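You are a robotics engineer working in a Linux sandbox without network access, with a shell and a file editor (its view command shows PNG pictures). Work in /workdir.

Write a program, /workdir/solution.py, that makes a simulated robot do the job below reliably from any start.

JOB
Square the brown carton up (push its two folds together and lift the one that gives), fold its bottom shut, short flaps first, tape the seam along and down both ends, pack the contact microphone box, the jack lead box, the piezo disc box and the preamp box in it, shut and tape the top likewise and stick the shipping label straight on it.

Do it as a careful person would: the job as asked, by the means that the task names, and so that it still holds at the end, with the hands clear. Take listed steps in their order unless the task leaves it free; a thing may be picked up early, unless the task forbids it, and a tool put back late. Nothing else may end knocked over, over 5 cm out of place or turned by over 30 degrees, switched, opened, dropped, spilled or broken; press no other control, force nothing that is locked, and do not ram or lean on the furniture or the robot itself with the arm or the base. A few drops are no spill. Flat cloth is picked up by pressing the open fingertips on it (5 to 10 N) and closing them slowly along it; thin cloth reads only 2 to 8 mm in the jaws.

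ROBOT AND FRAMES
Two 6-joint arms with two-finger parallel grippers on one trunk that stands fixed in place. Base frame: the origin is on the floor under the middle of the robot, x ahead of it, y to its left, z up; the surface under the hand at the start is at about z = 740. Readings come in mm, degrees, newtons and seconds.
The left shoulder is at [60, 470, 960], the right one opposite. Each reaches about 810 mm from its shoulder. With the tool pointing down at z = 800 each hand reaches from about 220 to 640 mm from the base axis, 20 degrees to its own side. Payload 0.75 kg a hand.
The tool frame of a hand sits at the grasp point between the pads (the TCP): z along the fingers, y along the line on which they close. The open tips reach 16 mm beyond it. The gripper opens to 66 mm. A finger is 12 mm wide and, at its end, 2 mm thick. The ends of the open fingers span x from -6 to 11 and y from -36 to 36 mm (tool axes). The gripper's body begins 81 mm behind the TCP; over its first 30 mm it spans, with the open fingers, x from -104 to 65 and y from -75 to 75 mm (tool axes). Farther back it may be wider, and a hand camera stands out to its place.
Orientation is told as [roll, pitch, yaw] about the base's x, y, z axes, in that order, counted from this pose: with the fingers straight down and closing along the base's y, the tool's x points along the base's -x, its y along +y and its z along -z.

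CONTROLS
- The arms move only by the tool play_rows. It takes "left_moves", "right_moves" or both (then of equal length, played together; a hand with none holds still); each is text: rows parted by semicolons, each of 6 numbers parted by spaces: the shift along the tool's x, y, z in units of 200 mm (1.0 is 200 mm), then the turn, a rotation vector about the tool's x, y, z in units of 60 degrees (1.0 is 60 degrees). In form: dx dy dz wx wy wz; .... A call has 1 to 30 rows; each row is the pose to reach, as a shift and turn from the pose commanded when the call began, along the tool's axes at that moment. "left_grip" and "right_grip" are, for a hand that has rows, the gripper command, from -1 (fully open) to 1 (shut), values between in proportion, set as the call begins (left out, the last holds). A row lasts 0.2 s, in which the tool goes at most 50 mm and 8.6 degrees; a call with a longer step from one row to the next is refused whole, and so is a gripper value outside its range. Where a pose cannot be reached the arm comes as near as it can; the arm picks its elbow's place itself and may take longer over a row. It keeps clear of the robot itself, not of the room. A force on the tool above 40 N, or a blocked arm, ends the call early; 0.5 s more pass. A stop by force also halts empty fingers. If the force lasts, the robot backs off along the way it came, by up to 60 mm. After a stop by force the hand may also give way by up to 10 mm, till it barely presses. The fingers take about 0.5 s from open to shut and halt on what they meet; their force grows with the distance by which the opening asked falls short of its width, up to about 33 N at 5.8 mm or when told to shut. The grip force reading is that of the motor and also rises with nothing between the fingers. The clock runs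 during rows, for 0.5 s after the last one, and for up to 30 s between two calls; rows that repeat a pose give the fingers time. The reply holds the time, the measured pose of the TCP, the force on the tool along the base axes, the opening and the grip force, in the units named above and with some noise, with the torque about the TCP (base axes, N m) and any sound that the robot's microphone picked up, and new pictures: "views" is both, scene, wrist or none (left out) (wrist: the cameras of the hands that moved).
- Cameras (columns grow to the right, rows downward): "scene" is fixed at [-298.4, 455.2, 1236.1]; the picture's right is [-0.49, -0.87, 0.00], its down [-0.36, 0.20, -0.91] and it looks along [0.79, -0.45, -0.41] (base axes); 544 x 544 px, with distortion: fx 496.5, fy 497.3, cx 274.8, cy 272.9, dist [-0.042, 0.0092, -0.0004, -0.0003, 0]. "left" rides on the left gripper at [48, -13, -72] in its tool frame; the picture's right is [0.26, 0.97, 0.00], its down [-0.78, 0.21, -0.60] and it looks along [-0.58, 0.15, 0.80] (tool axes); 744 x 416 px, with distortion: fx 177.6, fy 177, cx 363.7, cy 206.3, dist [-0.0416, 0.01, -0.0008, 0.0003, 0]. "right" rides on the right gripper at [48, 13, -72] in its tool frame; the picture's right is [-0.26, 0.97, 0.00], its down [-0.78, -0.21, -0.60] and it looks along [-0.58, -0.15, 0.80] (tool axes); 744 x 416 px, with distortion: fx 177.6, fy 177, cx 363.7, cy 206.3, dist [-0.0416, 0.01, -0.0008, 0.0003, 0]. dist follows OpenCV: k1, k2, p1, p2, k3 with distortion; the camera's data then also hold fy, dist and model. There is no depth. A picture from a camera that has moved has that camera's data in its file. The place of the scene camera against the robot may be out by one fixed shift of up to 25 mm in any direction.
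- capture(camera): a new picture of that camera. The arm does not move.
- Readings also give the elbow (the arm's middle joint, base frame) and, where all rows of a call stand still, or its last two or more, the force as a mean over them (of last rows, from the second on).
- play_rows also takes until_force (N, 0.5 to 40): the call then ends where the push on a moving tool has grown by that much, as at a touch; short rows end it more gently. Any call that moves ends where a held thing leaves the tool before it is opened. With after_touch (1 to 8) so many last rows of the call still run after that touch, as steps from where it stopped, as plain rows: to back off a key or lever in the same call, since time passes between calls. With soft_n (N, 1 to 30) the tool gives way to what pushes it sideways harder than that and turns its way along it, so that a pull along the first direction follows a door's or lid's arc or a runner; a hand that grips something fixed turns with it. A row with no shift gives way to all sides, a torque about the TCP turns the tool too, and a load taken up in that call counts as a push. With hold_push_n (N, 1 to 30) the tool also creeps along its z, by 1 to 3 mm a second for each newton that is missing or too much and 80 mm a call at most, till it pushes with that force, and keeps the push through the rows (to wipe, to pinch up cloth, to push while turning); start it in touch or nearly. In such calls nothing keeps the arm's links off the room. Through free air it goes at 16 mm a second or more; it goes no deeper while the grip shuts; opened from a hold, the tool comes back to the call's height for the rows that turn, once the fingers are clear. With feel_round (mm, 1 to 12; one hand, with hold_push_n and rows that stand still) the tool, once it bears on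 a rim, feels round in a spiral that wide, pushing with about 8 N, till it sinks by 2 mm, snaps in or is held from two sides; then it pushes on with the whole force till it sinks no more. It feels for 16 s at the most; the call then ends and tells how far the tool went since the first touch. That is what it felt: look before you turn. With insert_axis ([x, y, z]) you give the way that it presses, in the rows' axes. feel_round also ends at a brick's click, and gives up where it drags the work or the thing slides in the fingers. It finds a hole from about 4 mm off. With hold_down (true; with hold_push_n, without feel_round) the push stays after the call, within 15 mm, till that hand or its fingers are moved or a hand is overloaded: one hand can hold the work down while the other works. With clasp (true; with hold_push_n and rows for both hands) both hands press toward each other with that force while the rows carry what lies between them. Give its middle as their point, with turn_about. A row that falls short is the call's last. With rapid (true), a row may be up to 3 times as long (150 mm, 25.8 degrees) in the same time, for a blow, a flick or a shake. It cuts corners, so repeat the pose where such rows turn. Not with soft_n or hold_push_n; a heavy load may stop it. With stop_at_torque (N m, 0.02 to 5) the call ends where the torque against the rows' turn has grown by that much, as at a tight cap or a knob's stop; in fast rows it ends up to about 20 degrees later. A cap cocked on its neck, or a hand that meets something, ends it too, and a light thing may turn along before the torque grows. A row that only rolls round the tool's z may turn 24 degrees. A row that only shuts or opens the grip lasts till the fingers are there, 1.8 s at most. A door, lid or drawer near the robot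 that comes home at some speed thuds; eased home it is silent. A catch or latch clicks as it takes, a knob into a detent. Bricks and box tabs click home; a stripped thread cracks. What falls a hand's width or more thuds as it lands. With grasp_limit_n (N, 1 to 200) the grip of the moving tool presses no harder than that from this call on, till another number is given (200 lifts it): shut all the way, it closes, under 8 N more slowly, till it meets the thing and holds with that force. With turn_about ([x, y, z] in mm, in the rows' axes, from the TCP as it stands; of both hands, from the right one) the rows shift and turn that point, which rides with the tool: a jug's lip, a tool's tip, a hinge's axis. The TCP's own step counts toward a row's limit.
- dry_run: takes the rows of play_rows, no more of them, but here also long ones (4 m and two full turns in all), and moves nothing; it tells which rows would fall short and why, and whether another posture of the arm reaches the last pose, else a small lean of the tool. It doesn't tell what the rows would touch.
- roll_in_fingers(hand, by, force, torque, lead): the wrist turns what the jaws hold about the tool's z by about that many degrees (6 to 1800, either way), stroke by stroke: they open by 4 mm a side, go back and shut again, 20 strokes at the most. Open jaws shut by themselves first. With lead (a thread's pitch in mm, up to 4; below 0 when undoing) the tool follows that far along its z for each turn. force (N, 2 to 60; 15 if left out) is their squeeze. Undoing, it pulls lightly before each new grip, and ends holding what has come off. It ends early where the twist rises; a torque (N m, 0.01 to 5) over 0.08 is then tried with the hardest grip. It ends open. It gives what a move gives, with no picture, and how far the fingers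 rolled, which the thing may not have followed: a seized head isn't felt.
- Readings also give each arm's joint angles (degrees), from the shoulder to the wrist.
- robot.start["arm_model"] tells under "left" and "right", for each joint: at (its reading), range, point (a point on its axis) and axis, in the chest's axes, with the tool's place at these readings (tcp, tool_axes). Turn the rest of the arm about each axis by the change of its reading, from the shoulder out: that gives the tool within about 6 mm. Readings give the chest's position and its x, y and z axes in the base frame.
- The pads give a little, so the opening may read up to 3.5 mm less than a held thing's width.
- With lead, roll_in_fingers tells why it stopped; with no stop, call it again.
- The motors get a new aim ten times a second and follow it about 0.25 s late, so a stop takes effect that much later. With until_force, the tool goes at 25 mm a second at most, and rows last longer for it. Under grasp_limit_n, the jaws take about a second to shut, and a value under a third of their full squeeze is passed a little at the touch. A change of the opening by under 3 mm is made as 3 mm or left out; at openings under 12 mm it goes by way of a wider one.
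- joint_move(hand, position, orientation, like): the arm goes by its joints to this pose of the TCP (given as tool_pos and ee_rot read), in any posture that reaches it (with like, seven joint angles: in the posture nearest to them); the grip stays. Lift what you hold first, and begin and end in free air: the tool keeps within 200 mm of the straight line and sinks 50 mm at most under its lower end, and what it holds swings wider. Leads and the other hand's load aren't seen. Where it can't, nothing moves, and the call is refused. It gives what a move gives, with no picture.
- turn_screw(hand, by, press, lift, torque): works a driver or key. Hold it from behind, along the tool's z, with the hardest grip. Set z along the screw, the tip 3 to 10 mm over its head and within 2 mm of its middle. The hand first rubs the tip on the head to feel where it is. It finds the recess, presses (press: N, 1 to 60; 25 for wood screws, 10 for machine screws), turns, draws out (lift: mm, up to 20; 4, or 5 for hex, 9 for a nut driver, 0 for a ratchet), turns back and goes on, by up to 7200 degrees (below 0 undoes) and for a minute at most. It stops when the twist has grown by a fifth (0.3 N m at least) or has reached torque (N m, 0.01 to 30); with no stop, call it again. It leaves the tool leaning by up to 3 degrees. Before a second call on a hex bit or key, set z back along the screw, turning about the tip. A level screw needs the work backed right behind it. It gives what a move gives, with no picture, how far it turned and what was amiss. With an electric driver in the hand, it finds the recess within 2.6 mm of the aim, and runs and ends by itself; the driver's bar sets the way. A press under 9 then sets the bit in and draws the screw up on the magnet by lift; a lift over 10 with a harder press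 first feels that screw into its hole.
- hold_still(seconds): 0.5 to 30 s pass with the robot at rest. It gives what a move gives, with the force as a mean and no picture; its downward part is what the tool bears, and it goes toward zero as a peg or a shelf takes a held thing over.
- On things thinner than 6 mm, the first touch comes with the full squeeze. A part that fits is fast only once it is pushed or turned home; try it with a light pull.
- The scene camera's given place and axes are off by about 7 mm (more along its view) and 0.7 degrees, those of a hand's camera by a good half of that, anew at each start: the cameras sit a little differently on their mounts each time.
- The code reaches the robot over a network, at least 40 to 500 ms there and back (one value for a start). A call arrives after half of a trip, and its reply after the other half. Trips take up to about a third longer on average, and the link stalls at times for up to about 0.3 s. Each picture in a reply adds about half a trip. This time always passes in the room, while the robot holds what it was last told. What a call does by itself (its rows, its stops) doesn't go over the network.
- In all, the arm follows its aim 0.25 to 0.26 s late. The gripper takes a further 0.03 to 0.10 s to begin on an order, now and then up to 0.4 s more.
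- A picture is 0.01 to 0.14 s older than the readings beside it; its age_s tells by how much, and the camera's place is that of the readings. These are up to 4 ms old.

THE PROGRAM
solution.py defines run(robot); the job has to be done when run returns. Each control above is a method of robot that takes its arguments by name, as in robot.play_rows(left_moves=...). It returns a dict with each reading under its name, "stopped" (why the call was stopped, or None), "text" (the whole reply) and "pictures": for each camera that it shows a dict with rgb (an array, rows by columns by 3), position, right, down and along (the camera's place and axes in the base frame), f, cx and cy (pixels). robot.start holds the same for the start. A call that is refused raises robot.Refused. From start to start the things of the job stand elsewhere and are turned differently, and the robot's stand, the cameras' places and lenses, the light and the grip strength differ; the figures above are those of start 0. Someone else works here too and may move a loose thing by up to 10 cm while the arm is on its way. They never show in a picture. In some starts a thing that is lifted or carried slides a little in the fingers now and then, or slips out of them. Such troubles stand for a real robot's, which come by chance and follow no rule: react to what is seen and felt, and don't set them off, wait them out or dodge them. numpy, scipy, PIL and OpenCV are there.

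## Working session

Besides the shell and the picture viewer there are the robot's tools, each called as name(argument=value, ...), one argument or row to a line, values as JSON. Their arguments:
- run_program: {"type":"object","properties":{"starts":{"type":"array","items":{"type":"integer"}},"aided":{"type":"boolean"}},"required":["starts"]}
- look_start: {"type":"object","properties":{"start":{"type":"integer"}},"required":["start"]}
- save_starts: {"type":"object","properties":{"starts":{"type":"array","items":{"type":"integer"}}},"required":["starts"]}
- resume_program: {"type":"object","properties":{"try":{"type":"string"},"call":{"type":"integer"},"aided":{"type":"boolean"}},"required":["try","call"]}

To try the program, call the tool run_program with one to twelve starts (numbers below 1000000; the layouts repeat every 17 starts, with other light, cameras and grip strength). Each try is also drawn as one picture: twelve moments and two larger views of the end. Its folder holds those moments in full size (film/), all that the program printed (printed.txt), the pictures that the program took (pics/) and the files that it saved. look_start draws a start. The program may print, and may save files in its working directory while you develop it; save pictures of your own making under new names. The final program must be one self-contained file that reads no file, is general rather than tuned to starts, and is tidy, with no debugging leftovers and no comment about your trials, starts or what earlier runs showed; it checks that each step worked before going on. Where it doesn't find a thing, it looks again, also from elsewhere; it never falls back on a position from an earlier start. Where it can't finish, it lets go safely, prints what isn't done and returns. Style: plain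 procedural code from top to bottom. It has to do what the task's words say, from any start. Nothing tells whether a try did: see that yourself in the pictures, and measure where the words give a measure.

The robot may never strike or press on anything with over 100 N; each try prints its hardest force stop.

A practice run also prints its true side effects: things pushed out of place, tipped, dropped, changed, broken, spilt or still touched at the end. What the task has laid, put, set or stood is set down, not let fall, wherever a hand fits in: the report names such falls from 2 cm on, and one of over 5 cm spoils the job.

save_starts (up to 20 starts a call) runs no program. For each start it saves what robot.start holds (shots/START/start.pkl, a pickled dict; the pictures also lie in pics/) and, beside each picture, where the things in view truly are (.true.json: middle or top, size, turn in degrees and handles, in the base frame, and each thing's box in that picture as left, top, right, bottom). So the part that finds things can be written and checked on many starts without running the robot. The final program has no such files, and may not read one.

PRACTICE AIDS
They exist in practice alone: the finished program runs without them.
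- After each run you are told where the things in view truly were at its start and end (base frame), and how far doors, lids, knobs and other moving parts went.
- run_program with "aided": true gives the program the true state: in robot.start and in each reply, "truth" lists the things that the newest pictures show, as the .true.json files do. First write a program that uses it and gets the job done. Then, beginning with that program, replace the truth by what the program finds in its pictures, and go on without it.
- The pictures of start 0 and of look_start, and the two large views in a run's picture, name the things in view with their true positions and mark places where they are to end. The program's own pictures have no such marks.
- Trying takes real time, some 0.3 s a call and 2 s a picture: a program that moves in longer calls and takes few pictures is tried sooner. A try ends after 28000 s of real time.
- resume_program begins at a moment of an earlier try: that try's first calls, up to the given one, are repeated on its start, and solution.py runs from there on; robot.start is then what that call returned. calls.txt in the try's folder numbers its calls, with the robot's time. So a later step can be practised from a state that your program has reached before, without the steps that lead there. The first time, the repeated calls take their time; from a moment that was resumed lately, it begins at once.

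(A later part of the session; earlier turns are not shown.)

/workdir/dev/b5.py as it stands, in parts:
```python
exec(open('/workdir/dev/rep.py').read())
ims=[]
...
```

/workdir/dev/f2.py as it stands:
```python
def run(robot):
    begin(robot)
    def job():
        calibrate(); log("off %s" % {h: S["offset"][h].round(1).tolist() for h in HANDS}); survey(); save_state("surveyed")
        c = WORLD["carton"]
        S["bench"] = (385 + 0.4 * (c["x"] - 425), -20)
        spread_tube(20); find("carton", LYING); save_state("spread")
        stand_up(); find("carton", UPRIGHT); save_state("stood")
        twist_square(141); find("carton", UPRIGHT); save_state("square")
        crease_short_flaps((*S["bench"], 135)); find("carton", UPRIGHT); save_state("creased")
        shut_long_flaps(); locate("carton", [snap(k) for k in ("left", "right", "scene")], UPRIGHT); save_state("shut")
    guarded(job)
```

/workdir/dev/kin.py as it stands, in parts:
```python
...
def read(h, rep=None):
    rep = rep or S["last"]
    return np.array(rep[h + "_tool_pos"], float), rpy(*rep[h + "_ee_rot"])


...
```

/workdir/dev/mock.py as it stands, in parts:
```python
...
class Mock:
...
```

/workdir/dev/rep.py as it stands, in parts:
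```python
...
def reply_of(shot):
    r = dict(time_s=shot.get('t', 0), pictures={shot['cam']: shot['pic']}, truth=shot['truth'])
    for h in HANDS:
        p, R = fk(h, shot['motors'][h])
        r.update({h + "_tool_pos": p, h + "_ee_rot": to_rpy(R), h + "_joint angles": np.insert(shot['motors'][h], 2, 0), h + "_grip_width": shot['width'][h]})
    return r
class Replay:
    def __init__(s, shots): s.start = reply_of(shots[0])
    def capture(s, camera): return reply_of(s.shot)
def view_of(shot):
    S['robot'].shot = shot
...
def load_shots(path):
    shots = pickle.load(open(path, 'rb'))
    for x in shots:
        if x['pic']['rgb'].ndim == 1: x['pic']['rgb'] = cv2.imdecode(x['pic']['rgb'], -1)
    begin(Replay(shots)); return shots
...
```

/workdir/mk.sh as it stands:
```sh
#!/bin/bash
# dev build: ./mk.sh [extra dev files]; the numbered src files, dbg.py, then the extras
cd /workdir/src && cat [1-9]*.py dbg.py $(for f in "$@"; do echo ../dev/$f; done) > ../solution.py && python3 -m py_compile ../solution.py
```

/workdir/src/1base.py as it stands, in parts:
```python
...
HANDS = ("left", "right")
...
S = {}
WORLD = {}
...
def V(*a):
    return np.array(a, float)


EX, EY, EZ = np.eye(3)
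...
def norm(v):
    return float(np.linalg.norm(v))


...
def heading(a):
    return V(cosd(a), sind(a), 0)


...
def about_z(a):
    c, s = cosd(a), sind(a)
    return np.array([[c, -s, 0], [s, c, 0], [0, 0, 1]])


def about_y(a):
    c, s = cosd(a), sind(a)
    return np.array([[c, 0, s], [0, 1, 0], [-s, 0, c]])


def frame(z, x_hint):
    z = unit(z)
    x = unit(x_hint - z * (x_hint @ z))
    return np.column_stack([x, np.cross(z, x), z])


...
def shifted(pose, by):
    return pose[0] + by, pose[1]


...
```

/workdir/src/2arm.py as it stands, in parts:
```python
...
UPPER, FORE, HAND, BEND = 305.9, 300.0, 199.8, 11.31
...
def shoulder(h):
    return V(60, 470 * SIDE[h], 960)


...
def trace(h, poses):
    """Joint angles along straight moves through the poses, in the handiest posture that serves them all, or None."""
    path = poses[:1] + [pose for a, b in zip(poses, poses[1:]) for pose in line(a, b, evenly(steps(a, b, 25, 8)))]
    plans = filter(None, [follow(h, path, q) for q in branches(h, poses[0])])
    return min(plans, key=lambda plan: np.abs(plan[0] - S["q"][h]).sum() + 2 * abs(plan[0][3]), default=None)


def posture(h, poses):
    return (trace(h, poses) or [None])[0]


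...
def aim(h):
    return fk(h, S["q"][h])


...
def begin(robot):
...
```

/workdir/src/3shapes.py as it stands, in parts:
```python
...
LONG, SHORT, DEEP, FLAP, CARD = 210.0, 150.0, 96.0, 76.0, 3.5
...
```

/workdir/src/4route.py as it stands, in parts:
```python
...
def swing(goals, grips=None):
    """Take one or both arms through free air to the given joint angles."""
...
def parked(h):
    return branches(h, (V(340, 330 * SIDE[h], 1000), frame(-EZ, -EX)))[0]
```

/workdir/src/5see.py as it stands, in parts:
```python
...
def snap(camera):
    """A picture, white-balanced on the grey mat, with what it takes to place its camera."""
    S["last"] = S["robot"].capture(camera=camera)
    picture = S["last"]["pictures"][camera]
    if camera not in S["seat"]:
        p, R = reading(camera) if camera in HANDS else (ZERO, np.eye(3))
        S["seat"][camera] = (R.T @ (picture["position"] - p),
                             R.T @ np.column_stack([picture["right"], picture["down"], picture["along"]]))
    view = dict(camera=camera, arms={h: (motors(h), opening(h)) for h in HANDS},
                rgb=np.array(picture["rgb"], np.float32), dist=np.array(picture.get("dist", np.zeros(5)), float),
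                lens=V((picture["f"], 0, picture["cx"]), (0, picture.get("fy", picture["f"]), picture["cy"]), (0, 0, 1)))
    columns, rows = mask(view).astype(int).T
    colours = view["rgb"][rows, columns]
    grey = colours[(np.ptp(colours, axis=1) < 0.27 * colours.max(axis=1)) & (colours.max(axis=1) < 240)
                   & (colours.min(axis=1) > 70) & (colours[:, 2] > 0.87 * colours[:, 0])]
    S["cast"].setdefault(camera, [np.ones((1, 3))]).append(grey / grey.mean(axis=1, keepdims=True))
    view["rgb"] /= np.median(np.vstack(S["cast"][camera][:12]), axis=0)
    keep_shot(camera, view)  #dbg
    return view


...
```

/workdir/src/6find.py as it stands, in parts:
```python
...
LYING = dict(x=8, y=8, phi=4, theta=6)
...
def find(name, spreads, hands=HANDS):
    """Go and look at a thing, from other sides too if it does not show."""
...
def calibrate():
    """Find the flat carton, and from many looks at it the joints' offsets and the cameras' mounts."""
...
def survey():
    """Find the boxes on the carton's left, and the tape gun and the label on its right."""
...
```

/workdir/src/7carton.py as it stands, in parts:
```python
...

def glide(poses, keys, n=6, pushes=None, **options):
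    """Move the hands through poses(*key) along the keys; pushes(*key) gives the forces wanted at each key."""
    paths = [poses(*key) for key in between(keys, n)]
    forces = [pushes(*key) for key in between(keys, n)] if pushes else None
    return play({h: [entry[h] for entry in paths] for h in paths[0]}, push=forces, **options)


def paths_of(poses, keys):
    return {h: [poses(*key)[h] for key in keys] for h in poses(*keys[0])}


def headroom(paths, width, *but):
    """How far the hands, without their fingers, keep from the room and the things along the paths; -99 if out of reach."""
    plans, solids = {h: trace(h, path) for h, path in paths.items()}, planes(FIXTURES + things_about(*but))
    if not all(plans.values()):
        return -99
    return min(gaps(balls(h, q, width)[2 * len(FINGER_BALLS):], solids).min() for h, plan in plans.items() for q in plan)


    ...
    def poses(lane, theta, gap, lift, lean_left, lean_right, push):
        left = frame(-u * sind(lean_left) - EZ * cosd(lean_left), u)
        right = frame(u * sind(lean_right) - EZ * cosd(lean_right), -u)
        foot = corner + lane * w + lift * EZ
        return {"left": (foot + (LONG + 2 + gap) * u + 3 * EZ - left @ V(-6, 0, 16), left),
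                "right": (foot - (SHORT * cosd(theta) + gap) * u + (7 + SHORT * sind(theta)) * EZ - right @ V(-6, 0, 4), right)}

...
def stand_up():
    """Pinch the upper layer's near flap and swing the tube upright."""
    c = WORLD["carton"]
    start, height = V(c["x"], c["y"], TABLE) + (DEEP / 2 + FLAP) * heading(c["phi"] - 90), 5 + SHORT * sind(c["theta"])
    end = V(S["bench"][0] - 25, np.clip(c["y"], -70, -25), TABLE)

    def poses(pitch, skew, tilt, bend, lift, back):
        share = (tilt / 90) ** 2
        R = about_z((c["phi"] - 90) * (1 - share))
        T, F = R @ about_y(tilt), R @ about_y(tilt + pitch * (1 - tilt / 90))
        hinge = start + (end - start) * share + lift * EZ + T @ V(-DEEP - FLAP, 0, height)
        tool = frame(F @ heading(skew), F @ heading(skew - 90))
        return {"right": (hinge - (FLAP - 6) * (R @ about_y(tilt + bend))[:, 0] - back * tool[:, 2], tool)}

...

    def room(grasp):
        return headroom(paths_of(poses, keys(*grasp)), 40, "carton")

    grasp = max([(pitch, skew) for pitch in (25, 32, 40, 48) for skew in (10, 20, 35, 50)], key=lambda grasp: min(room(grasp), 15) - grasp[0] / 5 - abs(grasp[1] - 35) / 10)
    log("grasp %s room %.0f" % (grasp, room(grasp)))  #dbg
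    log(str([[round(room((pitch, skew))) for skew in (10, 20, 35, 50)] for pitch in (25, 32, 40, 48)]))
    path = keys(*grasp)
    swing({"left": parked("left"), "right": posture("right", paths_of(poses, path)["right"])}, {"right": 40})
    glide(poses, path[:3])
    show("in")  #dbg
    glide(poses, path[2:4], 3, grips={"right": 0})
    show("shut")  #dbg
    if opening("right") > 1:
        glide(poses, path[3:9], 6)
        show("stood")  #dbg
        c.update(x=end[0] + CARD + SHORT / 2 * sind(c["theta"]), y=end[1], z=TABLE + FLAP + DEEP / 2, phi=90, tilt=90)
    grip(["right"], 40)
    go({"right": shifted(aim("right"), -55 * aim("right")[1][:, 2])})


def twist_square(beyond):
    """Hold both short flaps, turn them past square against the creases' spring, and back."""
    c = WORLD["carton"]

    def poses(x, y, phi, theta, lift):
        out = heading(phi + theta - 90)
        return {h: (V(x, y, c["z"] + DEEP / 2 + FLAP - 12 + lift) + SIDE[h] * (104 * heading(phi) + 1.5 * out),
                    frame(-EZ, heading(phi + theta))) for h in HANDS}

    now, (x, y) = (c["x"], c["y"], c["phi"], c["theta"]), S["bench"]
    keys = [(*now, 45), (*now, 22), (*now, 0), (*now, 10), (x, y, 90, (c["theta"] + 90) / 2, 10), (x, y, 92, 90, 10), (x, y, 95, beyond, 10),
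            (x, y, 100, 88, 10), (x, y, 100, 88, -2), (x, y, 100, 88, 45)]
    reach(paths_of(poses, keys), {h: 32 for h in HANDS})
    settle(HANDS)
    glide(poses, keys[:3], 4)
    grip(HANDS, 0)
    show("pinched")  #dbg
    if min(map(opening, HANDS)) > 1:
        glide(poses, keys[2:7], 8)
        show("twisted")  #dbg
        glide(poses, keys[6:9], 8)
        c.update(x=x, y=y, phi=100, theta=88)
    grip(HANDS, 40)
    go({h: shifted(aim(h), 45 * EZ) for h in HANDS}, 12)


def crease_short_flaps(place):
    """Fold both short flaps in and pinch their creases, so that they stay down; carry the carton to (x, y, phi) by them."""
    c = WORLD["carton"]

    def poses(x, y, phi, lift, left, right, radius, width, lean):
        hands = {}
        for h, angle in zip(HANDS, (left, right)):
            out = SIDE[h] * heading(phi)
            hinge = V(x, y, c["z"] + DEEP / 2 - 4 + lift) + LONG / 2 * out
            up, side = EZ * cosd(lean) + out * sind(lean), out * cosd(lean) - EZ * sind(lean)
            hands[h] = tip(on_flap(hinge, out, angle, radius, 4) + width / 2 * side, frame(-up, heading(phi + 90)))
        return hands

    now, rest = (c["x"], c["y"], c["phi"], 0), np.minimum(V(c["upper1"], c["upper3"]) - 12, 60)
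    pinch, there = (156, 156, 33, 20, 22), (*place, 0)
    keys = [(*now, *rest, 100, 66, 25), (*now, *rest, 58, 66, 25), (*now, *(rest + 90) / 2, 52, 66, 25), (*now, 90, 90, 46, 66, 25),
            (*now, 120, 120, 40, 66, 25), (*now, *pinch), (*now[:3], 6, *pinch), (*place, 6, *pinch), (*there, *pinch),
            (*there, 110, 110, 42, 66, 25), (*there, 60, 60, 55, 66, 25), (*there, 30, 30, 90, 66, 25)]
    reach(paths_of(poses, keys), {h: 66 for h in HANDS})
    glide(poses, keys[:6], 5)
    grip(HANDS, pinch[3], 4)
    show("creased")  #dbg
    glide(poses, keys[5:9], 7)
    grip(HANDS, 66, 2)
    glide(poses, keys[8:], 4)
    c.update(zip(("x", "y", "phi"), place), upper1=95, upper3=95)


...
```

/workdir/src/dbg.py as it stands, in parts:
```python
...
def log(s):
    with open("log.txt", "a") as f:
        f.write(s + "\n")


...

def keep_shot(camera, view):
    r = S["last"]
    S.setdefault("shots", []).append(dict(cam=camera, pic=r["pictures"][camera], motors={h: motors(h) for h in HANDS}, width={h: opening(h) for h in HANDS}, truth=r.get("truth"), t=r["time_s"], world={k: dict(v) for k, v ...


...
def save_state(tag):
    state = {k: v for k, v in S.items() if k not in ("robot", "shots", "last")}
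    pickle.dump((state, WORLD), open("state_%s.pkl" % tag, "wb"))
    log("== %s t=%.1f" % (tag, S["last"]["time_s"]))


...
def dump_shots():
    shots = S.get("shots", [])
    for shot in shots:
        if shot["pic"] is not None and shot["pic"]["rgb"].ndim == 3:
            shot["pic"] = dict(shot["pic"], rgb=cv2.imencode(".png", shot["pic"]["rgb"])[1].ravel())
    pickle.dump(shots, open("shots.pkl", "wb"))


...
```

```bash
cd /workdir && cat > dev/b7.py <<'E'
import sys; sys.argv=['x']; __name__='m'
exec(open('/workdir/dev/mock.py').read())
robot=Mock(0); begin(robot); S['props']=[]
class Stop(Exception): pass
def reach(paths, grips=None):
    o=''
    for h,path in paths.items():
        far=max(norm(p-HAND*R[:,2]-shoulder(h)) for p,R in path); k=np.argmax([norm(p-HAND*R[:,2]-shoulder(h)) for p,R in path])
        o+='%s%s%.0f@%d '%(h[0],' ' if trace(h,path) else '!',far,k)
    raise Stop(o)
def tryit(f,*a,**c):
    WORLD['carton']=dict(dict(z=864,phi=90,theta=20,tilt=90,lower=0,upper0=0,upper1=0,upper2=0,upper3=0),**c)
    try: f(*a)
    except Stop as e: return str(e)
for x in (375,390,405):
    for y in (-40,-20,0):
        S['bench']=(x,y)
        print(x,y,'twist',tryit(twist_square,141,x=x,y=y),'| crease',tryit(crease_short_flaps,(x,y,135),x=x,y=y,phi=100),'| long',tryit(shut_long_flaps,x=x,y=y,phi=135))
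S['bench']=(390,-20)
for y in (-90,-70,-50): print(y, tryit(twist_square,141,x=385,y=y))
E
python3 dev/b7.py; for e in e27 e28 e29 e30 e31; do echo "#### $e"; cat dev/$e.py; done
```

```text
375 -40 twist l 577@0 r 534@9  | crease l 471@11 r 576@11  | long l 506@0 r 356@5 
375 -20 twist l 563@0 r 547@9  | crease l 455@11 r 587@11  | long l 492@0 r 371@5 
375 0 twist l 549@0 r 560@9  | crease l 440@11 r 598@11  | long l 478@0 r 388@5 
390 -40 twist l 585@0 r 544@9  | crease l 477@11 r 588@11  | long l 514@0 r 363@5 
390 -20 twist l 571@0 r 556@9  | crease l 461@11 r 598@11  | long l 500@0 r 379@5 
390 0 twist l 558@0 r 569@9  | crease l 446@11 r!609@11  | long l 486@0 r 395@5 
405 -40 twist l 594@0 r 553@9  | crease l 484@11 r 600@11  | long l 522@0 r 371@5 
405 -20 twist l 580@0 r 565@9  | crease l 468@11 r!610@11  | long l 508@0 r 387@5 
405 0 twist l 567@0 r 578@9  | crease l 453@11 r!621@11  | long l 495@0 r 402@5 
-90 l!618@0 r 556@9 
-70 l 603@0 r 556@9 
-50 l 589@0 r 556@9 
#### e27
GT = np.column_stack([V(0.8, 0, 0.6), V(0, -1, 0), V(0.6, 0, -0.8)])
ROLLER = GT @ V(141.5 + 45, -50.5 + 16.3, 2)
def gun_at(c, d, along, z, lean, across=0):
    x, y = -(EZ * cosd(lean) + d * sind(lean)), -(d * cosd(lean) - EZ * sind(lean))
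    R = np.column_stack([x, y, np.cross(x, y)]) @ GT.T
    return c + along * d + across * np.cross(d, EZ) + z * EZ - R @ ROLLER, R
def gun_truth(cam="scene", c=None, d=None):
    r = S["robot"].capture(camera=cam)
    p, R = where("right")
    c, d = S["carton"]
    C = np.column_stack([d, np.cross(d, EZ), EZ])
    for t in r.get("truth", []):
        if "gun" in t["name"]:
            g, hd = V(*t["centre"]), V(*t["handles"][0])
            a = unit(g - hd); z = R @ GT[:, 2]; z = unit(z - a * (z @ a))
            x = turn(z, -9.94) @ a
            roller = g + 141.5 * x - 50.5 * np.cross(z, x)
            log("   roller true %s read %s lean %.0f tip %.1f yaw %.1f" % ((C.T @ (roller - c)).round(), (C.T @ (p + R @ ROLLER - c)).round(), np.degrees(np.arctan2(-x @ d, -x[2])), np.degrees(np.arcsin(z[2])), np.degrees(np.arcsin(z @ d))))
        elif "tape" in t["name"]: log("   " + str(t))
    truth(r)

def trim(h, normal=None, gain=0.8):
    """Correct the commands by the error that is left, but for its part along the contact's normal."""
    (p, R), (pm, Rm), point = S["aim"][h], where(h), S["point"][h]
    if normal is not None:
        p = p + normal * (normal @ (pm + Rm @ point - p - R @ point))
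    q = ik(h, p, R, S["q"][h])
    S["trim"][h] = S["trim"][h] + gain * np.clip(q - S["offset"][h] - joints(h), -4, 4)

def to(along, z, lean, fd=0, fz=0, mm=8, normal=None, cam="scene", gain=0.8, **k):
    c, d = S["carton"]
    go({"right": gun_at(c, d, along, z, lean)}, mm=mm, deg=4, push={"right": fd * d - fz * EZ}, **k); show("%s %s %s" % (along, z, lean), ["right"])
    gun_truth(cam); trim("right", normal, gain)
#### e28
def run(robot):
    load_state(robot, "040_start2")
    G = turn(EZ, 6); g0 = V(498, -258, 769)
    p = g0 + G @ V(-45, -16.3, -2)
    R = G @ frame(V(sind(32), 0, -cosd(32)), EX)
    c, d = V(395, -24.5, 0), heading(141)
    keys = [(p + V(0, -40, 150), R), (p + V(0, 0, 60), R), (p, R), (p + V(0, -60, 290), R)]
    q = posture_for("right", keys); log(str(q.round()))
    for k in keys[1:]:
        q = follow("right", line(fk("right", q), k, 20), q)[-1]; log(str(q.round()))
    p0, R0 = S["aim"]["right"]
    go({"right": (p0 + V(0, -150, 60), R0)}, grips={"right": 50})
    swing({"right": posture_for("right", keys)})
    go({"right": keys[1]}); settle(["right"])
    go({"right": (p, R)}, mm=15, views="wrist"); show("at", ["right"])
    grip("right", 0)
    go({"right": (p + V(0, 0, 60), R)}, mm=10)
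    go({"right": keys[3]}, mm=20); show("up", ["right"]); gun_truth()
    tape = [gun_at(c, d, -170, 950, -30), gun_at(c, d, -120, 860, -35), gun_at(c, d, -108, 926, 0), gun_at(c, d, 108, 926, 0), gun_at(c, d, 120, 860, 55)]
    q = posture_for("right", tape); log(str(q.round()))
    for qq in joint_line("right", S["q"]["right"], q)[::3]:
        pp, RR = fk("right", qq); log("[roller %s" % (pp + RR @ ROLLER).round())
    swing({"right": q}); settle(["right"]); show("start", ["right"]); gun_truth(); gun_truth("left"); gun_truth("right")
#### e29
def run(robot):
    load_state(robot, "041_start2")
    c, d = S["carton"] = V(396, -22, 0), heading(141)
    S["point"]["right"], S["weight"]["right"], S["trim"]["right"] = ROLLER, (3.5 * EZ, GT @ V(70, 16, 0)), np.zeros(6)
    def to(along, z, lean, fd=0, fz=0, mm=8, normal=None, cam="scene", **k):
        go({"right": gun_at(c, d, along, z, lean)}, mm=mm, deg=4, push={"right": fd * d - fz * EZ}, **k); show("%s %s %s" % (along, z, lean), ["right"])
        gun_truth(cam); trim("right", normal); log("   trim %s" % S["trim"]["right"].round(1))
    to(-150, 860, -40, mm=15); to(-135, 860, -40)
    to(-121, 860, -40, 6, mm=4, normal=d)
    to(-121, 885, -40, 6, -2, mm=4, normal=d)
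    to(-121, 912, -35, 5, -3, mm=4, normal=d)
    to(-117, 932, -30, 0, -3, mm=4)
    to(-95, 932, -25, 3, 0, mm=4, cam="left")
    to(-90, 926, -20, 3, 10, mm=3, normal=EZ)
    to(-60, 926, -15, 3, 10, mm=4, normal=EZ)
    to(-30, 926, -15, 3, 10, mm=4, normal=EZ); gun_truth("left")
#### e30
def run(robot):
    load_state(robot, "043_start2")
    c, d = S["carton"]
    v = np.cross(d, EZ)
    p, R = S["aim"]["left"]
    go({"left": (p + 20 * d + 25 * EZ, R)}, mm=6, push={"left": np.zeros(3)}, views="both"); truth()
    w = heading(68)
    RL = frame(-w * sind(52) - EZ * cosd(52), w)
    side = tip(c + 15 * d + 56 * v + 918 * EZ, RL)
    go({"left": (p + 60 * d + 50 * v + 45 * EZ, R)}, mm=15)
    go({"left": (side[0] + 25 * EZ + 10 * v, RL)}, mm=15)
    go({"left": side}, mm=8, push={"left": -14 * EZ}, views="both"); show("side", ["left"]); truth()
    to(30, 926, -10, 3, 10, mm=6, normal=EZ)
    to(80, 926, 15, 3, 8, mm=6, normal=EZ)
    to(104, 926, 35, 3, 4, mm=4, normal=EZ, cam="left")
    to(124, 922, 50, 2, 2, mm=4, gain=0)
    to(121, 895, 60, -5, 3, mm=4, normal=d)
    to(121, 862, 60, -6, 3, mm=4, normal=d)
    for lean in (48, 36, 24):
        to(121, 862, lean, -6, 0, mm=4, normal=d)
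#### e31
def look_pose(h, eye, target, x_hint):
    """Tool pose that puts the hand's camera at eye, looking at target."""
    along = V(-0.58, 0.15 * -MIRROR[h], 0.80)
    C = frame(along, -EX)
    W = frame(target - eye, x_hint)
    R = W @ C.T
    return eye - R @ V(48, 13 * MIRROR[h], -72), R

def run(robot):
    load_state(robot, "044_start2")
    c, d = S["carton"]
    v = np.cross(d, EZ)
    go({"right": gun_at(c, d, 160, 880, 24)}, mm=8, push={"right": np.zeros(3)}, views="both"); show("away", ["right"]); gun_truth()
    go({"right": gun_at(c, d, 170, 990, 24)}, mm=15, views="both"); show("up", ["right"]); gun_truth()
    p, R = S["aim"]["left"]
    go({"left": (p + 30 * EZ + 20 * v, R)}, mm=6, push={"left": np.zeros(3)}, views="scene"); truth()
    G = turn(EZ, 6); g0 = V(498, -258, 769)
    p = g0 + G @ V(-45, -16.3, -2)
    R = G @ GT.T
    log("GT" + str(to_rpy(R).round()) + str(to_rpy(G @ frame(V(sind(32), 0, -cosd(32)), EX)).round()))
    R = G @ frame(V(sind(35), 0, -cosd(35)), EX)
    keys = [(p + V(0, -60, 290), R), (p + V(0, 0, 60), R), (p, R)]
    go({"right": gun_at(c, d, -100, 1000, -20)}, mm=25)
    q = posture_for("right", keys)
    swing({"right": q}, views="scene"); show("swung"); gun_truth()
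    go({"right": keys[1]}, mm=20); settle(["right"]); show("above"); gun_truth()
    go({"right": keys[2]}, mm=5); show("down"); gun_truth()
    S["weight"]["right"] = (np.zeros(3), np.zeros(3)); S["point"]["right"] = np.zeros(3)
    grip("right", 50, views="scene"); show("open"); log(str([t for t in S["last"]["truth"] if "gun" in t["name"]]))
    go({"right": (p + V(0, 0, 120), R)}, mm=15, views="scene"); show("off"); log(str([t for t in S["last"]["truth"] if "gun" in t["name"]]))
    p, R = S["aim"]["left"]
    go({"left": (p + 60 * EZ + 60 * d + 30 * v, R)}, mm=20)
    pl = look_pose("left", c + 230 * d + 10 * v + 1010 * EZ, c + 100 * d + 870 * EZ, -d)
    pr = look_pose("right", V(490, -240, 990), c - 108 * d + 870 * EZ, EZ)
    swing({"left": posture_for("left", [pl]), "right": posture_for("right", [pr])}, views="both"); show("look"); truth()
    carton_now(things())
```

```bash
cd /workdir && python3 - <<'E'
p='/workdir/src/7carton.py'; s=open(p).read()
s=s.replace('''def glide(''','''BENCH = (385.0, -25.0)


def glide(''',1)
s=s.replace('S["bench"]','BENCH').replace('np.clip(c["y"], -70, -25)','np.clip(c["y"], -62, BENCH[1])')
a=s.index('    def poses(pitch, skew'); b=s.index('    swing({"left": parked("left"), "right": posture("right", paths_of(poses, path)')
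s=s[:a]+'''    def poses(tilt, bend, lift, back):
        share = (tilt / 90) ** 2
        R = about_z((c["phi"] - 90) * (1 - share))
        T, F = R @ about_y(tilt), R @ about_y(tilt + 40 * (1 - tilt / 90))
        hinge = start + (end - start) * share + lift * EZ + T @ V(-DEEP - FLAP, 0, height)
        tool = frame(F @ heading(50), F @ heading(-40))
        return {"right": (hinge - (FLAP - 10) * (R @ about_y(tilt + bend))[:, 0] - back * (R @ heading(50)), tool)}

    path = [(0, 6, 50, 36), (0, 6, 0, 36), (0, 6, 0, 0), (0, 40, 0, 0), (20, 31, 8, 0), (45, 20, 12, 0), (70, 9, 15, 0), (90, 0, 15, 0), (90, 0, -2, 0)]
    log("room %.0f" % headroom(paths_of(poses, path), 40, "carton"))  #dbg
'''+s[b:]
s=s.replace('''    glide(poses, path[2:4], 3, grips={"right": 0})
''','''    glide(poses, [path[2], (0, 24, 0, 0)], 3)
    glide(poses, [(0, 24, 0, 0), path[3]], 3, grips={"right": 0})
''')
s=s.replace("keys = [(*now, 45), (*now, 22),","keys = [(*now, 36), (*now, 22),").replace("(x, y, 100, 88, 45)]","(x, y, 100, 88, 40)]").replace("shifted(aim(h), 45 * EZ)","shifted(aim(h), 40 * EZ)")
s=s.replace("(*there, 30, 30, 90, 66, 25)]","(*there, 45, 45, 85, 66, 25)]")
open(p,'w').write(s)
E
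sed -i '/S\["bench"\] = /d; s/S\["bench"\]/BENCH/' dev/f2.py; ./mk.sh f2.py && python3 dev/mock.py 0 1 2 3 10 12 | grep -v within; grep -E "###|lane|room|Failed|Error|in job" /tmp/mock/log.txt | tr '\n' ' ' | sed 's/####/\n/g'
```

```text
mock 0 ok: 38 calls, t=126, cpu 1.0
mock 1 ok: 39 calls, t=127, cpu 1.0
mock 2 ok: 39 calls, t=127, cpu 1.0
mock 3 ok: 39 calls, t=127, cpu 1.0
mock 10 ok: 38 calls, t=126, cpu 1.0
mock 12 ok: 39 calls, t=127, cpu 1.0

 0 lane -36 room 12 room -1 
 1 lane -30 room 14 room 20 
 2 lane -24 room 13 room 18 
 3 lane -30 room 14 room -1 
 10 lane -6 room 6 room -1 
 12 lane -30 room 14 room -1 
```

run_program(
  starts=[0,1,10],
  aided=true,
)

```text
start 0: the program ran to its end; ended at 5 s after 4 calls; force stops 0; side effects: none; picture: runs/055_start0/film.png
truly, at the start (base frame, mm): brown carton middle [424.0, 85.0, 742.0], turned -90.0 degrees; contact microphone box middle [418.0, 416.0, 767.0], turned 76.0 degrees; brown carton inside top [382.0, 85.0, 818.0], turned -90.0 degrees; jack lead box middle [453.0, 251.0, 764.0], turned -176.0 degrees; piezo disc box middle [603.0, 314.0, 762.0], turned 47.0 degrees; preamp box middle [312.0, 270.0, 766.0], turned 41.0 degrees; shipping label middle [427.0, -441.0, 815.0], turned -84.0 degrees; brown carton back bottom flap middle [338.0, -65.0, 751.0], turned to 0.0 degrees (shut 90.0, open 0.0); brown carton back wall middle [425.0, -65.0, 751.0], turned to 178.0 degrees (shut 90.0, open 0.0); brown carton right bottom flap middle [342.0, -95.0, 744.0], turned to -0.0 degrees (shut 90.0, open 0.0); brown carton front bottom flap middle [338.0, 85.0, 742.0], turned to 0.0 degrees (shut 90.0, open 0.0); brown carton left bottom flap middle [342.0, 115.0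, 748.0], turned to 0.0 degrees (shut 90.0, open 0.0); brown carton back top flap middle [511.0, -65.0, 751.0], turned to 0.0 degrees (shut 90.0, open 0.0); brown carton left wall middle [424.0, 115.0, 748.0], turned to 2.0 degrees (shut 90.0, open 0.0); brown carton front top flap middle [511.0, 85.0, 742.0], turned to 0.0 degrees (shut 90.0, open 0.0); brown carton left top flap middle [507.0, 115.0, 748.0], turned to 0.0 degrees (shut 90.0, open 0.0)
truly, at the end (base frame, mm): brown carton middle [424.0, 85.0, 742.0], turned -90.0 degrees; contact microphone box middle [418.0, 416.0, 767.0], turned 76.0 degrees; brown carton inside top [382.0, 85.0, 818.0], turned -90.0 degrees; jack lead box middle [453.0, 251.0, 764.0], turned -176.0 degrees; piezo disc box middle [603.0, 314.0, 762.0], turned 47.0 degrees; preamp box middle [312.0, 270.0, 766.0], turned 41.0 degrees; shipping label middle [427.0, -441.0, 815.0], turned -84.0 degrees; label feeder middle [453.0, -438.0, 777.0], turned -84.0 degrees; red tape gun middle [439.0, -264.0, 769.0], turned 8.0 degrees; order board middle [442.0, 357.0, 744.0], turned -83.0 degrees; brown carton left bottom flap middle [342.0, 115.0, 748.0], turned to 0.0 degrees (shut 90.0, open 0.0); brown carton left wall middle [424.0, 115.0, 748.0], turned to 2.0 degrees (shut 90.0, open 0.0); brown carton right bottom flap middle [342.0, -95.0, 744.0], turned to -0.0 degrees (shut 90.0, open 0.0); brown carton front bottom flap middle [338.0, 85.0, 742.0], turned to 0.0 degrees (shut 90.0, open 0.0); brown carton right wall middle [425.0, -95.0, 744.0], turned to 2.0 degrees (shut 90.0, open 0.0); brown carton back bottom flap middle [338.0, -65.0, 751.0], turned to 0.0 degrees (shut 90.0, open 0.0)
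truly, parts that move: brown carton back bottom flap turns from 90 (shut) to 0 (open) degrees: 0 at the start, 0 to 0 on the way, 0 at the end; brown carton back wall turns from 90 (shut) to 0 (open) degrees: 178 at the start, 178 to 178 on the way, 178 at the end; brown carton right bottom flap turns from 90 (shut) to 0 (open) degrees: -0 at the start, -0 to -0 on the way, -0 at the end; brown carton front bottom flap turns from 90 (shut) to 0 (open) degrees: 0 at the start, 0 to 0 on the way, 0 at the end; brown carton left bottom flap turns from 90 (shut) to 0 (open) degrees: 0 at the start, 0 to 0 on the way, 0 at the end; brown carton back top flap turns from 90 (shut) to 0 (open) degrees: 0 at the start, 0 to 0 on the way, 0 at the end; brown carton left wall turns from 90 (shut) to 0 (open) degrees: 2 at the start, 2 to 2 on the way, 2 at the end; brown carton front top flap turns from 90 (shut) to 0 (open) degrees: 0 at the start, 0 to 0 on the way, 0 at the end

start 1: the program ran to its end; ended at 5 s after 4 calls; force stops 0; side effects: none; picture: runs/055_start1/film.png
truly, at the start (base frame, mm): brown carton middle [475.0, 35.0, 742.0], turned -90.0 degrees; contact microphone box middle [589.0, 403.0, 766.0], turned 26.0 degrees; brown carton inside top [432.0, 35.0, 818.0], turned -90.0 degrees; jack lead box middle [510.0, 260.0, 765.0], turned 84.0 degrees; piezo disc box middle [629.0, 251.0, 760.0], turned -130.0 degrees; preamp box middle [358.0, 365.0, 766.0], turned 18.0 degrees; shipping label middle [500.0, -476.0, 815.0], turned -92.0 degrees; order board middle [466.0, 313.0, 744.0], turned -99.0 degrees; brown carton back bottom flap middle [388.0, -115.0, 751.0], turned to 0.0 degrees (shut 90.0, open 0.0); brown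 carton front bottom flap middle [388.0, 35.0, 742.0], turned to 0.0 degrees (shut 90.0, open 0.0); brown carton left bottom flap middle [392.0, 65.0, 748.0], turned to 0.0 degrees (shut 90.0, open 0.0); brown carton back wall middle [475.0, -115.0, 751.0], turned to 178.0 degrees (shut 90.0, open 0.0); brown carton left wall middle [475.0, 65.0, 748.0], turned to 2.0 degrees (shut 90.0, open 0.0); brown carton left top flap middle [557.0, 65.0, 748.0], turned to 0.0 degrees (shut 90.0, open 0.0); brown carton back top flap middle [561.0, -115.0, 751.0], turned to 0.0 degrees (shut 90.0, open 0.0); brown carton front top flap middle [561.0, 35.0, 742.0], turned to 0.0 degrees (shut 90.0, open 0.0)
truly, at the end (base frame, mm): brown carton middle [475.0, 35.0, 742.0], turned -90.0 degrees; contact microphone box middle [589.0, 403.0, 766.0], turned 26.0 degrees; brown carton inside top [432.0, 35.0, 818.0], turned -90.0 degrees; jack lead box middle [510.0, 260.0, 765.0], turned 84.0 degrees; piezo disc box middle [629.0, 251.0, 760.0], turned -130.0 degrees; preamp box middle [358.0, 365.0, 766.0], turned 18.0 degrees; shipping label middle [500.0, -476.0, 815.0], turned -92.0 degrees; red tape gun middle [478.0, -311.0, 769.0], turned 10.0 degrees; order board middle [466.0, 313.0, 744.0], turned -99.0 degrees; brown carton right bottom flap middle [392.0, -145.0, 744.0], turned to -0.0 degrees (shut 90.0, open 0.0); label feeder middle [526.0, -477.0, 777.0], turned -92.0 degrees; brown carton back bottom flap middle [388.0, -115.0, 751.0], turned to 0.0 degrees (shut 90.0, open 0.0); brown carton back wall middle [475.0, -115.0, 751.0], turned to 178.0 degrees (shut 90.0, open 0.0); brown carton left bottom flap middle [392.0, 65.0, 748.0], turned to 0.0 degrees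 (shut 90.0, open 0.0); brown carton left wall middle [475.0, 65.0, 748.0], turned to 2.0 degrees (shut 90.0, open 0.0); brown carton front bottom flap middle [388.0, 35.0, 742.0], turned to 0.0 degrees (shut 90.0, open 0.0)
truly, parts that move: brown carton back bottom flap turns from 90 (shut) to 0 (open) degrees: 0 at the start, 0 to 0 on the way, 0 at the end; brown carton front bottom flap turns from 90 (shut) to 0 (open) degrees: 0 at the start, 0 to 0 on the way, 0 at the end; brown carton left bottom flap turns from 90 (shut) to 0 (open) degrees: 0 at the start, 0 to 0 on the way, 0 at the end; brown carton back wall turns from 90 (shut) to 0 (open) degrees: 178 at the start, 178 to 178 on the way, 178 at the end; brown carton left wall turns from 90 (shut) to 0 (open) degrees: 2 at the start, 2 to 2 on the way, 2 at the end; brown carton left top flap turns from 90 (shut) to 0 (open) degrees: 0 at the start, 0 to 0 on the way, 0 at the end; brown carton back top flap turns from 90 (shut) to 0 (open) degrees: 0 at the start, 0 to 0 on the way, 0 at the end; brown carton front top flap turns from 90 (shut) to 0 (open) degrees: 0 at the start, 0 to 0 on the way, 0 at the end

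start 10: the program ran to its end; ended at 5 s after 4 calls; force stops 0; side effects: none; picture: runs/055_start10/film.png
truly, at the start (base frame, mm): brown carton middle [425.0, -15.0, 742.0], turned -90.0 degrees; contact microphone box middle [393.0, 276.0, 767.0], turned -123.0 degrees; brown carton inside top [382.0, -15.0, 818.0], turned -90.0 degrees; jack lead box middle [429.0, 400.0, 762.0], turned -75.0 degrees; piezo disc box middle [526.0, 189.0, 763.0], turned 155.0 degrees; preamp box middle [357.0, 180.0, 765.0], turned 8.0 degrees; shipping label middle [453.0, -523.0, 815.0], turned -86.0 degrees; brown carton back bottom flap middle [338.0, -165.0, 751.0], turned to 0.0 degrees (shut 90.0, open 0.0); brown carton front bottom flap middle [338.0, -15.0, 742.0], turned to 0.0 degrees (shut 90.0, open 0.0); brown carton left bottom flap middle [342.0, 15.0, 748.0], turned to 0.0 degrees (shut 90.0, open 0.0); brown carton back wall middle [425.0, -165.0, 751.0], turned to 178.0 degrees (shut 90.0, open 0.0); order board middle [432.0, 271.0, 744.0], turned -106.0 degrees; brown carton left wall middle [425.0, 15.0, 748.0], turned to 2.0 degrees (shut 90.0, open 0.0); brown carton back top flap middle [511.0, -165.0, 751.0], turned to 0.0 degrees (shut 90.0, open 0.0); brown carton front top flap middle [511.0, -15.0, 742.0], turned to 0.0 degrees (shut 90.0, open 0.0); brown carton left top flap middle [507.0, 15.0, 748.0], turned to 0.0 degrees (shut 90.0, open 0.0)
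truly, at the end (base frame, mm): brown carton middle [425.0, -15.0, 742.0], turned -90.0 degrees; contact microphone box middle [393.0, 276.0, 767.0], turned -123.0 degrees; brown carton inside top [382.0, -15.0, 818.0], turned -90.0 degrees; jack lead box middle [429.0, 400.0, 762.0], turned -75.0 degrees; piezo disc box middle [526.0, 189.0, 763.0], turned 155.0 degrees; preamp box middle [357.0, 180.0, 765.0], turned 8.0 degrees; shipping label middle [453.0, -523.0, 815.0], turned -86.0 degrees; red tape gun middle [445.0, -365.0, 769.0], turned 10.0 degrees; order board middle [432.0, 271.0, 744.0], turned -106.0 degrees; brown carton back bottom flap middle [338.0, -165.0, 751.0], turned to 0.0 degrees (shut 90.0, open 0.0); brown carton back wall middle [425.0, -165.0, 751.0], turned to 178.0 degrees (shut 90.0, open 0.0); label feeder middle [479.0, -521.0, 777.0], turned -86.0 degrees; brown carton back top flap middle [511.0, -165.0, 751.0], turned to 0.0 degrees (shut 90.0, open 0.0); brown carton left bottom flap middle [342.0, 15.0, 748.0], turned to 0.0 degrees (shut 90.0, open 0.0); brown carton front bottom flap middle [338.0, -15.0, 742.0], turned to 0.0 degrees (shut 90.0, open 0.0); brown carton left wall middle [425.0, 15.0, 748.0], turned to 2.0 degrees (shut 90.0, open 0.0)
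truly, parts that move: brown carton back bottom flap turns from 90 (shut) to 0 (open) degrees: 0 at the start, 0 to 0 on the way, 0 at the end; brown carton front bottom flap turns from 90 (shut) to 0 (open) degrees: 0 at the start, 0 to 0 on the way, 0 at the end; brown carton left bottom flap turns from 90 (shut) to 0 (open) degrees: 0 at the start, 0 to 0 on the way, 0 at the end; brown carton back wall turns from 90 (shut) to 0 (open) degrees: 178 at the start, 178 to 178 on the way, 178 at the end; brown carton left wall turns from 90 (shut) to 0 (open) degrees: 2 at the start, 2 to 2 on the way, 2 at the end; brown carton back top flap turns from 90 (shut) to 0 (open) degrees: 0 at the start, 0 to 0 on the way, 0 at the end; brown carton front top flap turns from 90 (shut) to 0 (open) degrees: 0 at the start, 0 to 0 on the way, 0 at the end; brown carton left top flap turns from 90 (shut) to 0 (open) degrees: 0 at the start, 0 to 0 on the way, 0 at the end
```

```bash
cd /workdir && cat runs/055_start0/log.txt | cut -c1-250
```

```text
on.py", line 1178, in guarded
    job()
    ~~~^^
  File "solution.py", line 1187, in job
    calibrate(); log("off %s" % {h: S["offset"][h].round(1).tolist() for h in HANDS}); survey(); save_state("surveyed")
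    ~~~~~~~~~^^
  File "solution.py", line 846, in calibrate
    views = [snap("scene")]
             ~~~~^^^^^^^^^
  File "solution.py", line 660, in snap
    view = dict(camera=camera, arms={h: (motors(h), opening(h)) for h in HANDS},
                                         ~~~~~~^^^
  File "solution.py", line 213, in motors
    return np.array(S["last"][h + "_joint angles"], float)[[0, 1, 3, 4, 5, 6]]
                    ~~~~~~~~~^^^^^^^^^^^^^^^^^^^^^
KeyError: 'left_joint angles'
```

```bash
cd /workdir && python3 - <<'E'
p='/workdir/src/5see.py'; s=open(p).read()
s=s.replace('''    S["last"] = S["robot"].capture(camera=camera)
    picture = S["last"]["pictures"][camera]
''','''    reply = S["robot"].capture(camera=camera)
    picture = reply["pictures"][camera]
''').replace('keep_shot(camera, view)','keep_shot(camera, reply)')
open(p,'w').write(s)
p='/workdir/src/dbg.py'; s=open(p).read()
s=s.replace('''def keep_shot(camera, view):
    r = S["last"]
''','''def keep_shot(camera, r):
''').replace('t=r["time_s"], world','t=S["last"]["time_s"], world')
open(p,'w').write(s)
p='/workdir/dev/rep.py'; s=open(p).read()
s=s.replace('''    def capture(s, camera): return reply_of(s.shot)''','''    def capture(s, camera):
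        S['last'] = reply_of(s.shot); return dict(pictures=S['last']['pictures'], truth=s.shot['truth'])''')
open(p,'w').write(s)
E
cat > dev/b8.py <<'E'
exec(open('/workdir/dev/rep.py').read())
shots = load_shots('runs/054_start0/shots.pkl'); os.chdir('/tmp/mock'); open('log.txt','w')
queue = {c:[x for x in shots if x['cam']==c][c!='scene':] for c in HANDS+('scene',)}
_snap = snap
def snap(c):
    S['robot'].shot = queue[c].pop(0) if len(queue[c])>1 else queue[c][0]; return _snap(c)
def swing(*a): pass
calibrate(); survey(); find("carton", LYING); save_state('x'); dump_shots(); print(open('log.txt').read())
E
python3 dev/b8.py && ./mk.sh f2.py
```

```text
  see#1 carton 0.92 [455,-4,0] phi 91 th 2 0/0/0/0 || [424,10,746] yaw -90 tilt 0 th 2 b 0/0/0/-0 t 0/0/0/?
  see#26 contac 0.85* [419,414,767] phi -14 tilt 3 || err [1, -2, 0] yaw -0 tilt 0
  see#26 jack l 0.92* [454,250,765] phi 94 tilt 10 || err [1, -1, 1] yaw -0 tilt 11
  see#26 piezo  0.92* [605,311,762] phi -44 tilt 11 || err [2, -3, 0] yaw -1 tilt 13
  see#26 preamp 0.96* [313,269,766] phi -48 tilt 2 || err [1, -1, 0] yaw 1 tilt 0
  see#26 gun 0.84* [472,-251,770] phi 9 tilt 0 || err [0, -1, 1] yaw 1 tilt 0
  see#26 label 0.97 [424,-443,815] phi 5 tilt 0 || err [-3, -2, 0] yaw -1 tilt 0
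  see#29 carton 0.97 [424,9,0] phi 90 th 2 0/0/0/0 || [424,10,746] yaw -90 tilt 0 phi 90 th 2 b 0/?/?/-0 t 0/?/?/?
== x t=0.0
src/5see.py:121: RuntimeWarning: invalid value encountered in divide
  out *= (np.sign(np.sum(out * (project(view, points[ids] + outward) - pixels), axis=1)) / np.linalg.norm(out, axis=1))[:, None]
```

```bash
cd /workdir && sed -i 's|/ np.linalg.norm(out, axis=1))\[:, None\]|/ (np.linalg.norm(out, axis=1) + 1e-9))[:, None]|' src/5see.py && ./mk.sh f2.py
```

```text
(no output)
```

run_program(
  starts=[0],
  aided=true,
)

```text
start 0: the program ran to its end; ended at 133 s after 64 calls; force stops 0; side effects: none; picture: runs/056_start0/film.png
truly, at the start (base frame, mm): brown carton middle [424.0, 85.0, 742.0], turned -90.0 degrees; contact microphone box middle [418.0, 416.0, 767.0], turned 76.0 degrees; brown carton inside top [382.0, 85.0, 818.0], turned -90.0 degrees; jack lead box middle [453.0, 251.0, 764.0], turned -176.0 degrees; piezo disc box middle [603.0, 314.0, 762.0], turned 47.0 degrees; preamp box middle [312.0, 270.0, 766.0], turned 41.0 degrees; shipping label middle [427.0, -441.0, 815.0], turned -84.0 degrees; brown carton back bottom flap middle [338.0, -65.0, 751.0], turned to 0.0 degrees (shut 90.0, open 0.0); brown carton back wall middle [425.0, -65.0, 751.0], turned to 178.0 degrees (shut 90.0, open 0.0); brown carton right bottom flap middle [342.0, -95.0, 744.0], turned to -0.0 degrees (shut 90.0, open 0.0); brown carton front bottom flap middle [338.0, 85.0, 742.0], turned to 0.0 degrees (shut 90.0, open 0.0); brown carton left bottom flap middle [342.0, 115.0, 748.0], turned to 0.0 degrees (shut 90.0, open 0.0); brown carton back top flap middle [511.0, -65.0, 751.0], turned to 0.0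 degrees (shut 90.0, open 0.0); brown carton left wall middle [424.0, 115.0, 748.0], turned to 2.0 degrees (shut 90.0, open 0.0); brown carton front top flap middle [511.0, 85.0, 742.0], turned to 0.0 degrees (shut 90.0, open 0.0); brown carton left top flap middle [507.0, 115.0, 748.0], turned to 0.0 degrees (shut 90.0, open 0.0)
truly, at the end (base frame, mm): brown carton middle [436.0, 91.0, 742.0], turned -91.0 degrees; contact microphone box middle [418.0, 416.0, 767.0], turned 76.0 degrees; brown carton inside top [394.0, 91.0, 819.0], turned -91.0 degrees; jack lead box middle [453.0, 251.0, 764.0], turned -176.0 degrees; piezo disc box middle [603.0, 314.0, 762.0], turned 47.0 degrees; preamp box middle [312.0, 270.0, 766.0], turned 41.0 degrees; shipping label middle [427.0, -441.0, 815.0], turned -84.0 degrees; brown carton right bottom flap middle [351.0, -88.0, 744.0], turned to 0.1 degrees (shut 90.0, open 0.0); brown carton back bottom flap middle [347.0, -58.0, 751.0], turned to 0.3 degrees (shut 90.0, open 0.0); brown carton left wall middle [436.0, 121.0, 748.0], turned to 2.0 degrees (shut 90.0, open 0.0); brown carton left bottom flap middle [354.0, 122.0, 748.0], turned to 0.1 degrees (shut 90.0, open 0.0); brown carton back wall middle [434.0, -59.0, 751.0], turned to 178.0 degrees (shut 90.0, open 0.0); brown carton front bottom flap middle [349.0, 92.0, 742.0], turned to -0.0 degrees (shut 90.0, open 0.0); brown carton left top flap middle [518.0, 120.0, 748.0], turned to 0.2 degrees (shut 90.0, open 0.0); brown carton front top flap middle [522.0, 90.0, 742.0], turned to 0.2 degrees (shut 90.0, open 0.0); red tape gun middle [439.0, -264.0, 769.0], turned 8.0 degrees
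truly, parts that move: brown carton back bottom flap turns from 90 (shut) to 0 (open) degrees: 0 at the start, 0 to 0.3 on the way, 0.3 at the end; brown carton back wall turns from 90 (shut) to 0 (open) degrees: 178 at the start, 177.9 to 178 on the way, 178 at the end; brown carton right bottom flap turns from 90 (shut) to 0 (open) degrees: -0 at the start, -0 to 0.1 on the way, 0.1 at the end; brown carton front bottom flap turns from 90 (shut) to 0 (open) degrees: 0 at the start, 0 to 0 on the way, -0 at the end; brown carton left bottom flap turns from 90 (shut) to 0 (open) degrees: 0 at the start, 0 to 0.1 on the way, 0.1 at the end; brown carton back top flap turns from 90 (shut) to 0 (open) degrees: 0 at the start, 0 to 0.3 on the way, 0.3 at the end; brown carton left wall turns from 90 (shut) to 0 (open) degrees: 2 at the start, 2 to 2.1 on the way, 2 at the end; brown carton front top flap turns from 90 (shut) to 0 (open) degrees: 0 at the start, 0 to 0.2 on the way, 0.2 at the end
```

```bash
cd /workdir && cat runs/056_start0/log.txt | cut -c1-200
```

```text
  see#1 carton 0.94 [455,-4,0] phi 91 th 2 0/0/0/0 ||  yaw -90 tilt 0 th 2 b 0/0/0/-0 t ?/0/?/?
off {'left': [0.0, -0.2, 0.1, 0.6, 0.1, 2.5], 'right': [-0.5, -0.2, 0.2, 0.8, 1.1, 5.3]}
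  see#26 contac 0.85* [418,414,767] phi -14 tilt 2 || err [0, -2, 0] yaw 0 tilt 0
  see#26 jack l 0.92* [453,249,764] phi 94 tilt 11 || err [0, -2, 0] yaw 0 tilt 11
  see#26 piezo  0.94* [604,311,761] phi -41 tilt 12 || err [1, -3, -1] yaw 2 tilt 13
  see#26 preamp 0.96* [312,269,766] phi -48 tilt 2 || err [0, -1, 0] yaw 1 tilt 0
  see#26 gun 0.81* [471,-251,770] phi 9 tilt 0 || err [-1, -1, 1] yaw 1 tilt 0
  see#26 label 0.95 [423,-443,816] phi 5 tilt 0 || err [-4, -2, 1] yaw -1 tilt 0
== surveyed t=86.2
lane -36 room 12
spread t=100.8 | l [391,202,759] off [3,0,3] F [-6,25,5] w 0.0 | r [391,-169,760] off [5,7,3] F [-7,-28,4] w 0.0
spread t=107.5 | l [393,212,758] off [6,8,5] F [-5,12,18] w 0.0 | r [427,-136,888] off [41,-47,1] F [-4,-27,8] w 0.0
spread t=113.0 | l [389,214,825] off [1,0,-1] F [0,0,-5] w 0.0 | r [386,-178,877] off [0,0,0] F [0,2,-5] w 0.0
  see#29 carton 0.96 [432,14,0] phi 89 th 2 0/0/0/0 || [434,16,746] yaw -91 tilt 0 phi 89 th 2 b 0/0/-0/0 t 0/0/?/?
== spread t=116.1
room -21
   !! 122.5 right hand out of reach, approached as far as the arm can: row 5 (row 5: the arm would meet the robot's body; short by 8.0 mm and 0.0 degrees)
in t=122.5 | l [341,330,999] off [1,0,-1] F [7,-3,2] w 0.0 | r [295,-11,775] off [-24,-26,18] F [-2,-4,5] w 40.0
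shut t=125.2 | l [341,331,1000] off [1,1,0] F [6,-4,1] w 0.0 | r [309,-12,811] off [-24,-27,18] F [0,2,-8] w 0.0
   !! 128.1 right hand out of reach, approached as far as the arm can: row 4 (row 4: the arm would meet the robot's body; short by 5.0 mm and 0.0 degrees)
  see#32 carton 0.94 [432,14,0] phi 89 th 2 -0/-1/-1/3 || [435,16,746] yaw -91 tilt 0 th 2 b 0/0/-0/0 t ?/0/0/?
== stood t=131.8
lution.py", line 1177, in guarded
    job()
    ~~~^^
  File "solution.py", line 1190, in job
    twist_square(141); find("carton", UPRIGHT); save_state("square")
    ~~~~~~~~~~~~^^^^^
  File "solution.py", line 986, in twist_square
    reach(paths_of(poses, keys), {h: 32 for h in HANDS})
    ~~~~~^^^^^^^^^^^^^^^^^^^^^^^^^^^^^^^^^^^^^^^^^^^^^^^
  File "solution.py", line 541, in reach
    swing({h: posture(h, path) for h, path in paths.items()}, grips)
    ~~~~~^^^^^^^^^^^^^^^^^^^^^^^^^^^^^^^^^^^^^^^^^^^^^^^^^^^^^^^^^^^
  File "solution.py", line 521, in swing
    raise Failed("the %s arm has no posture for the next step" % h)
<run_path>.Failed: the left arm has no posture for the next step
```

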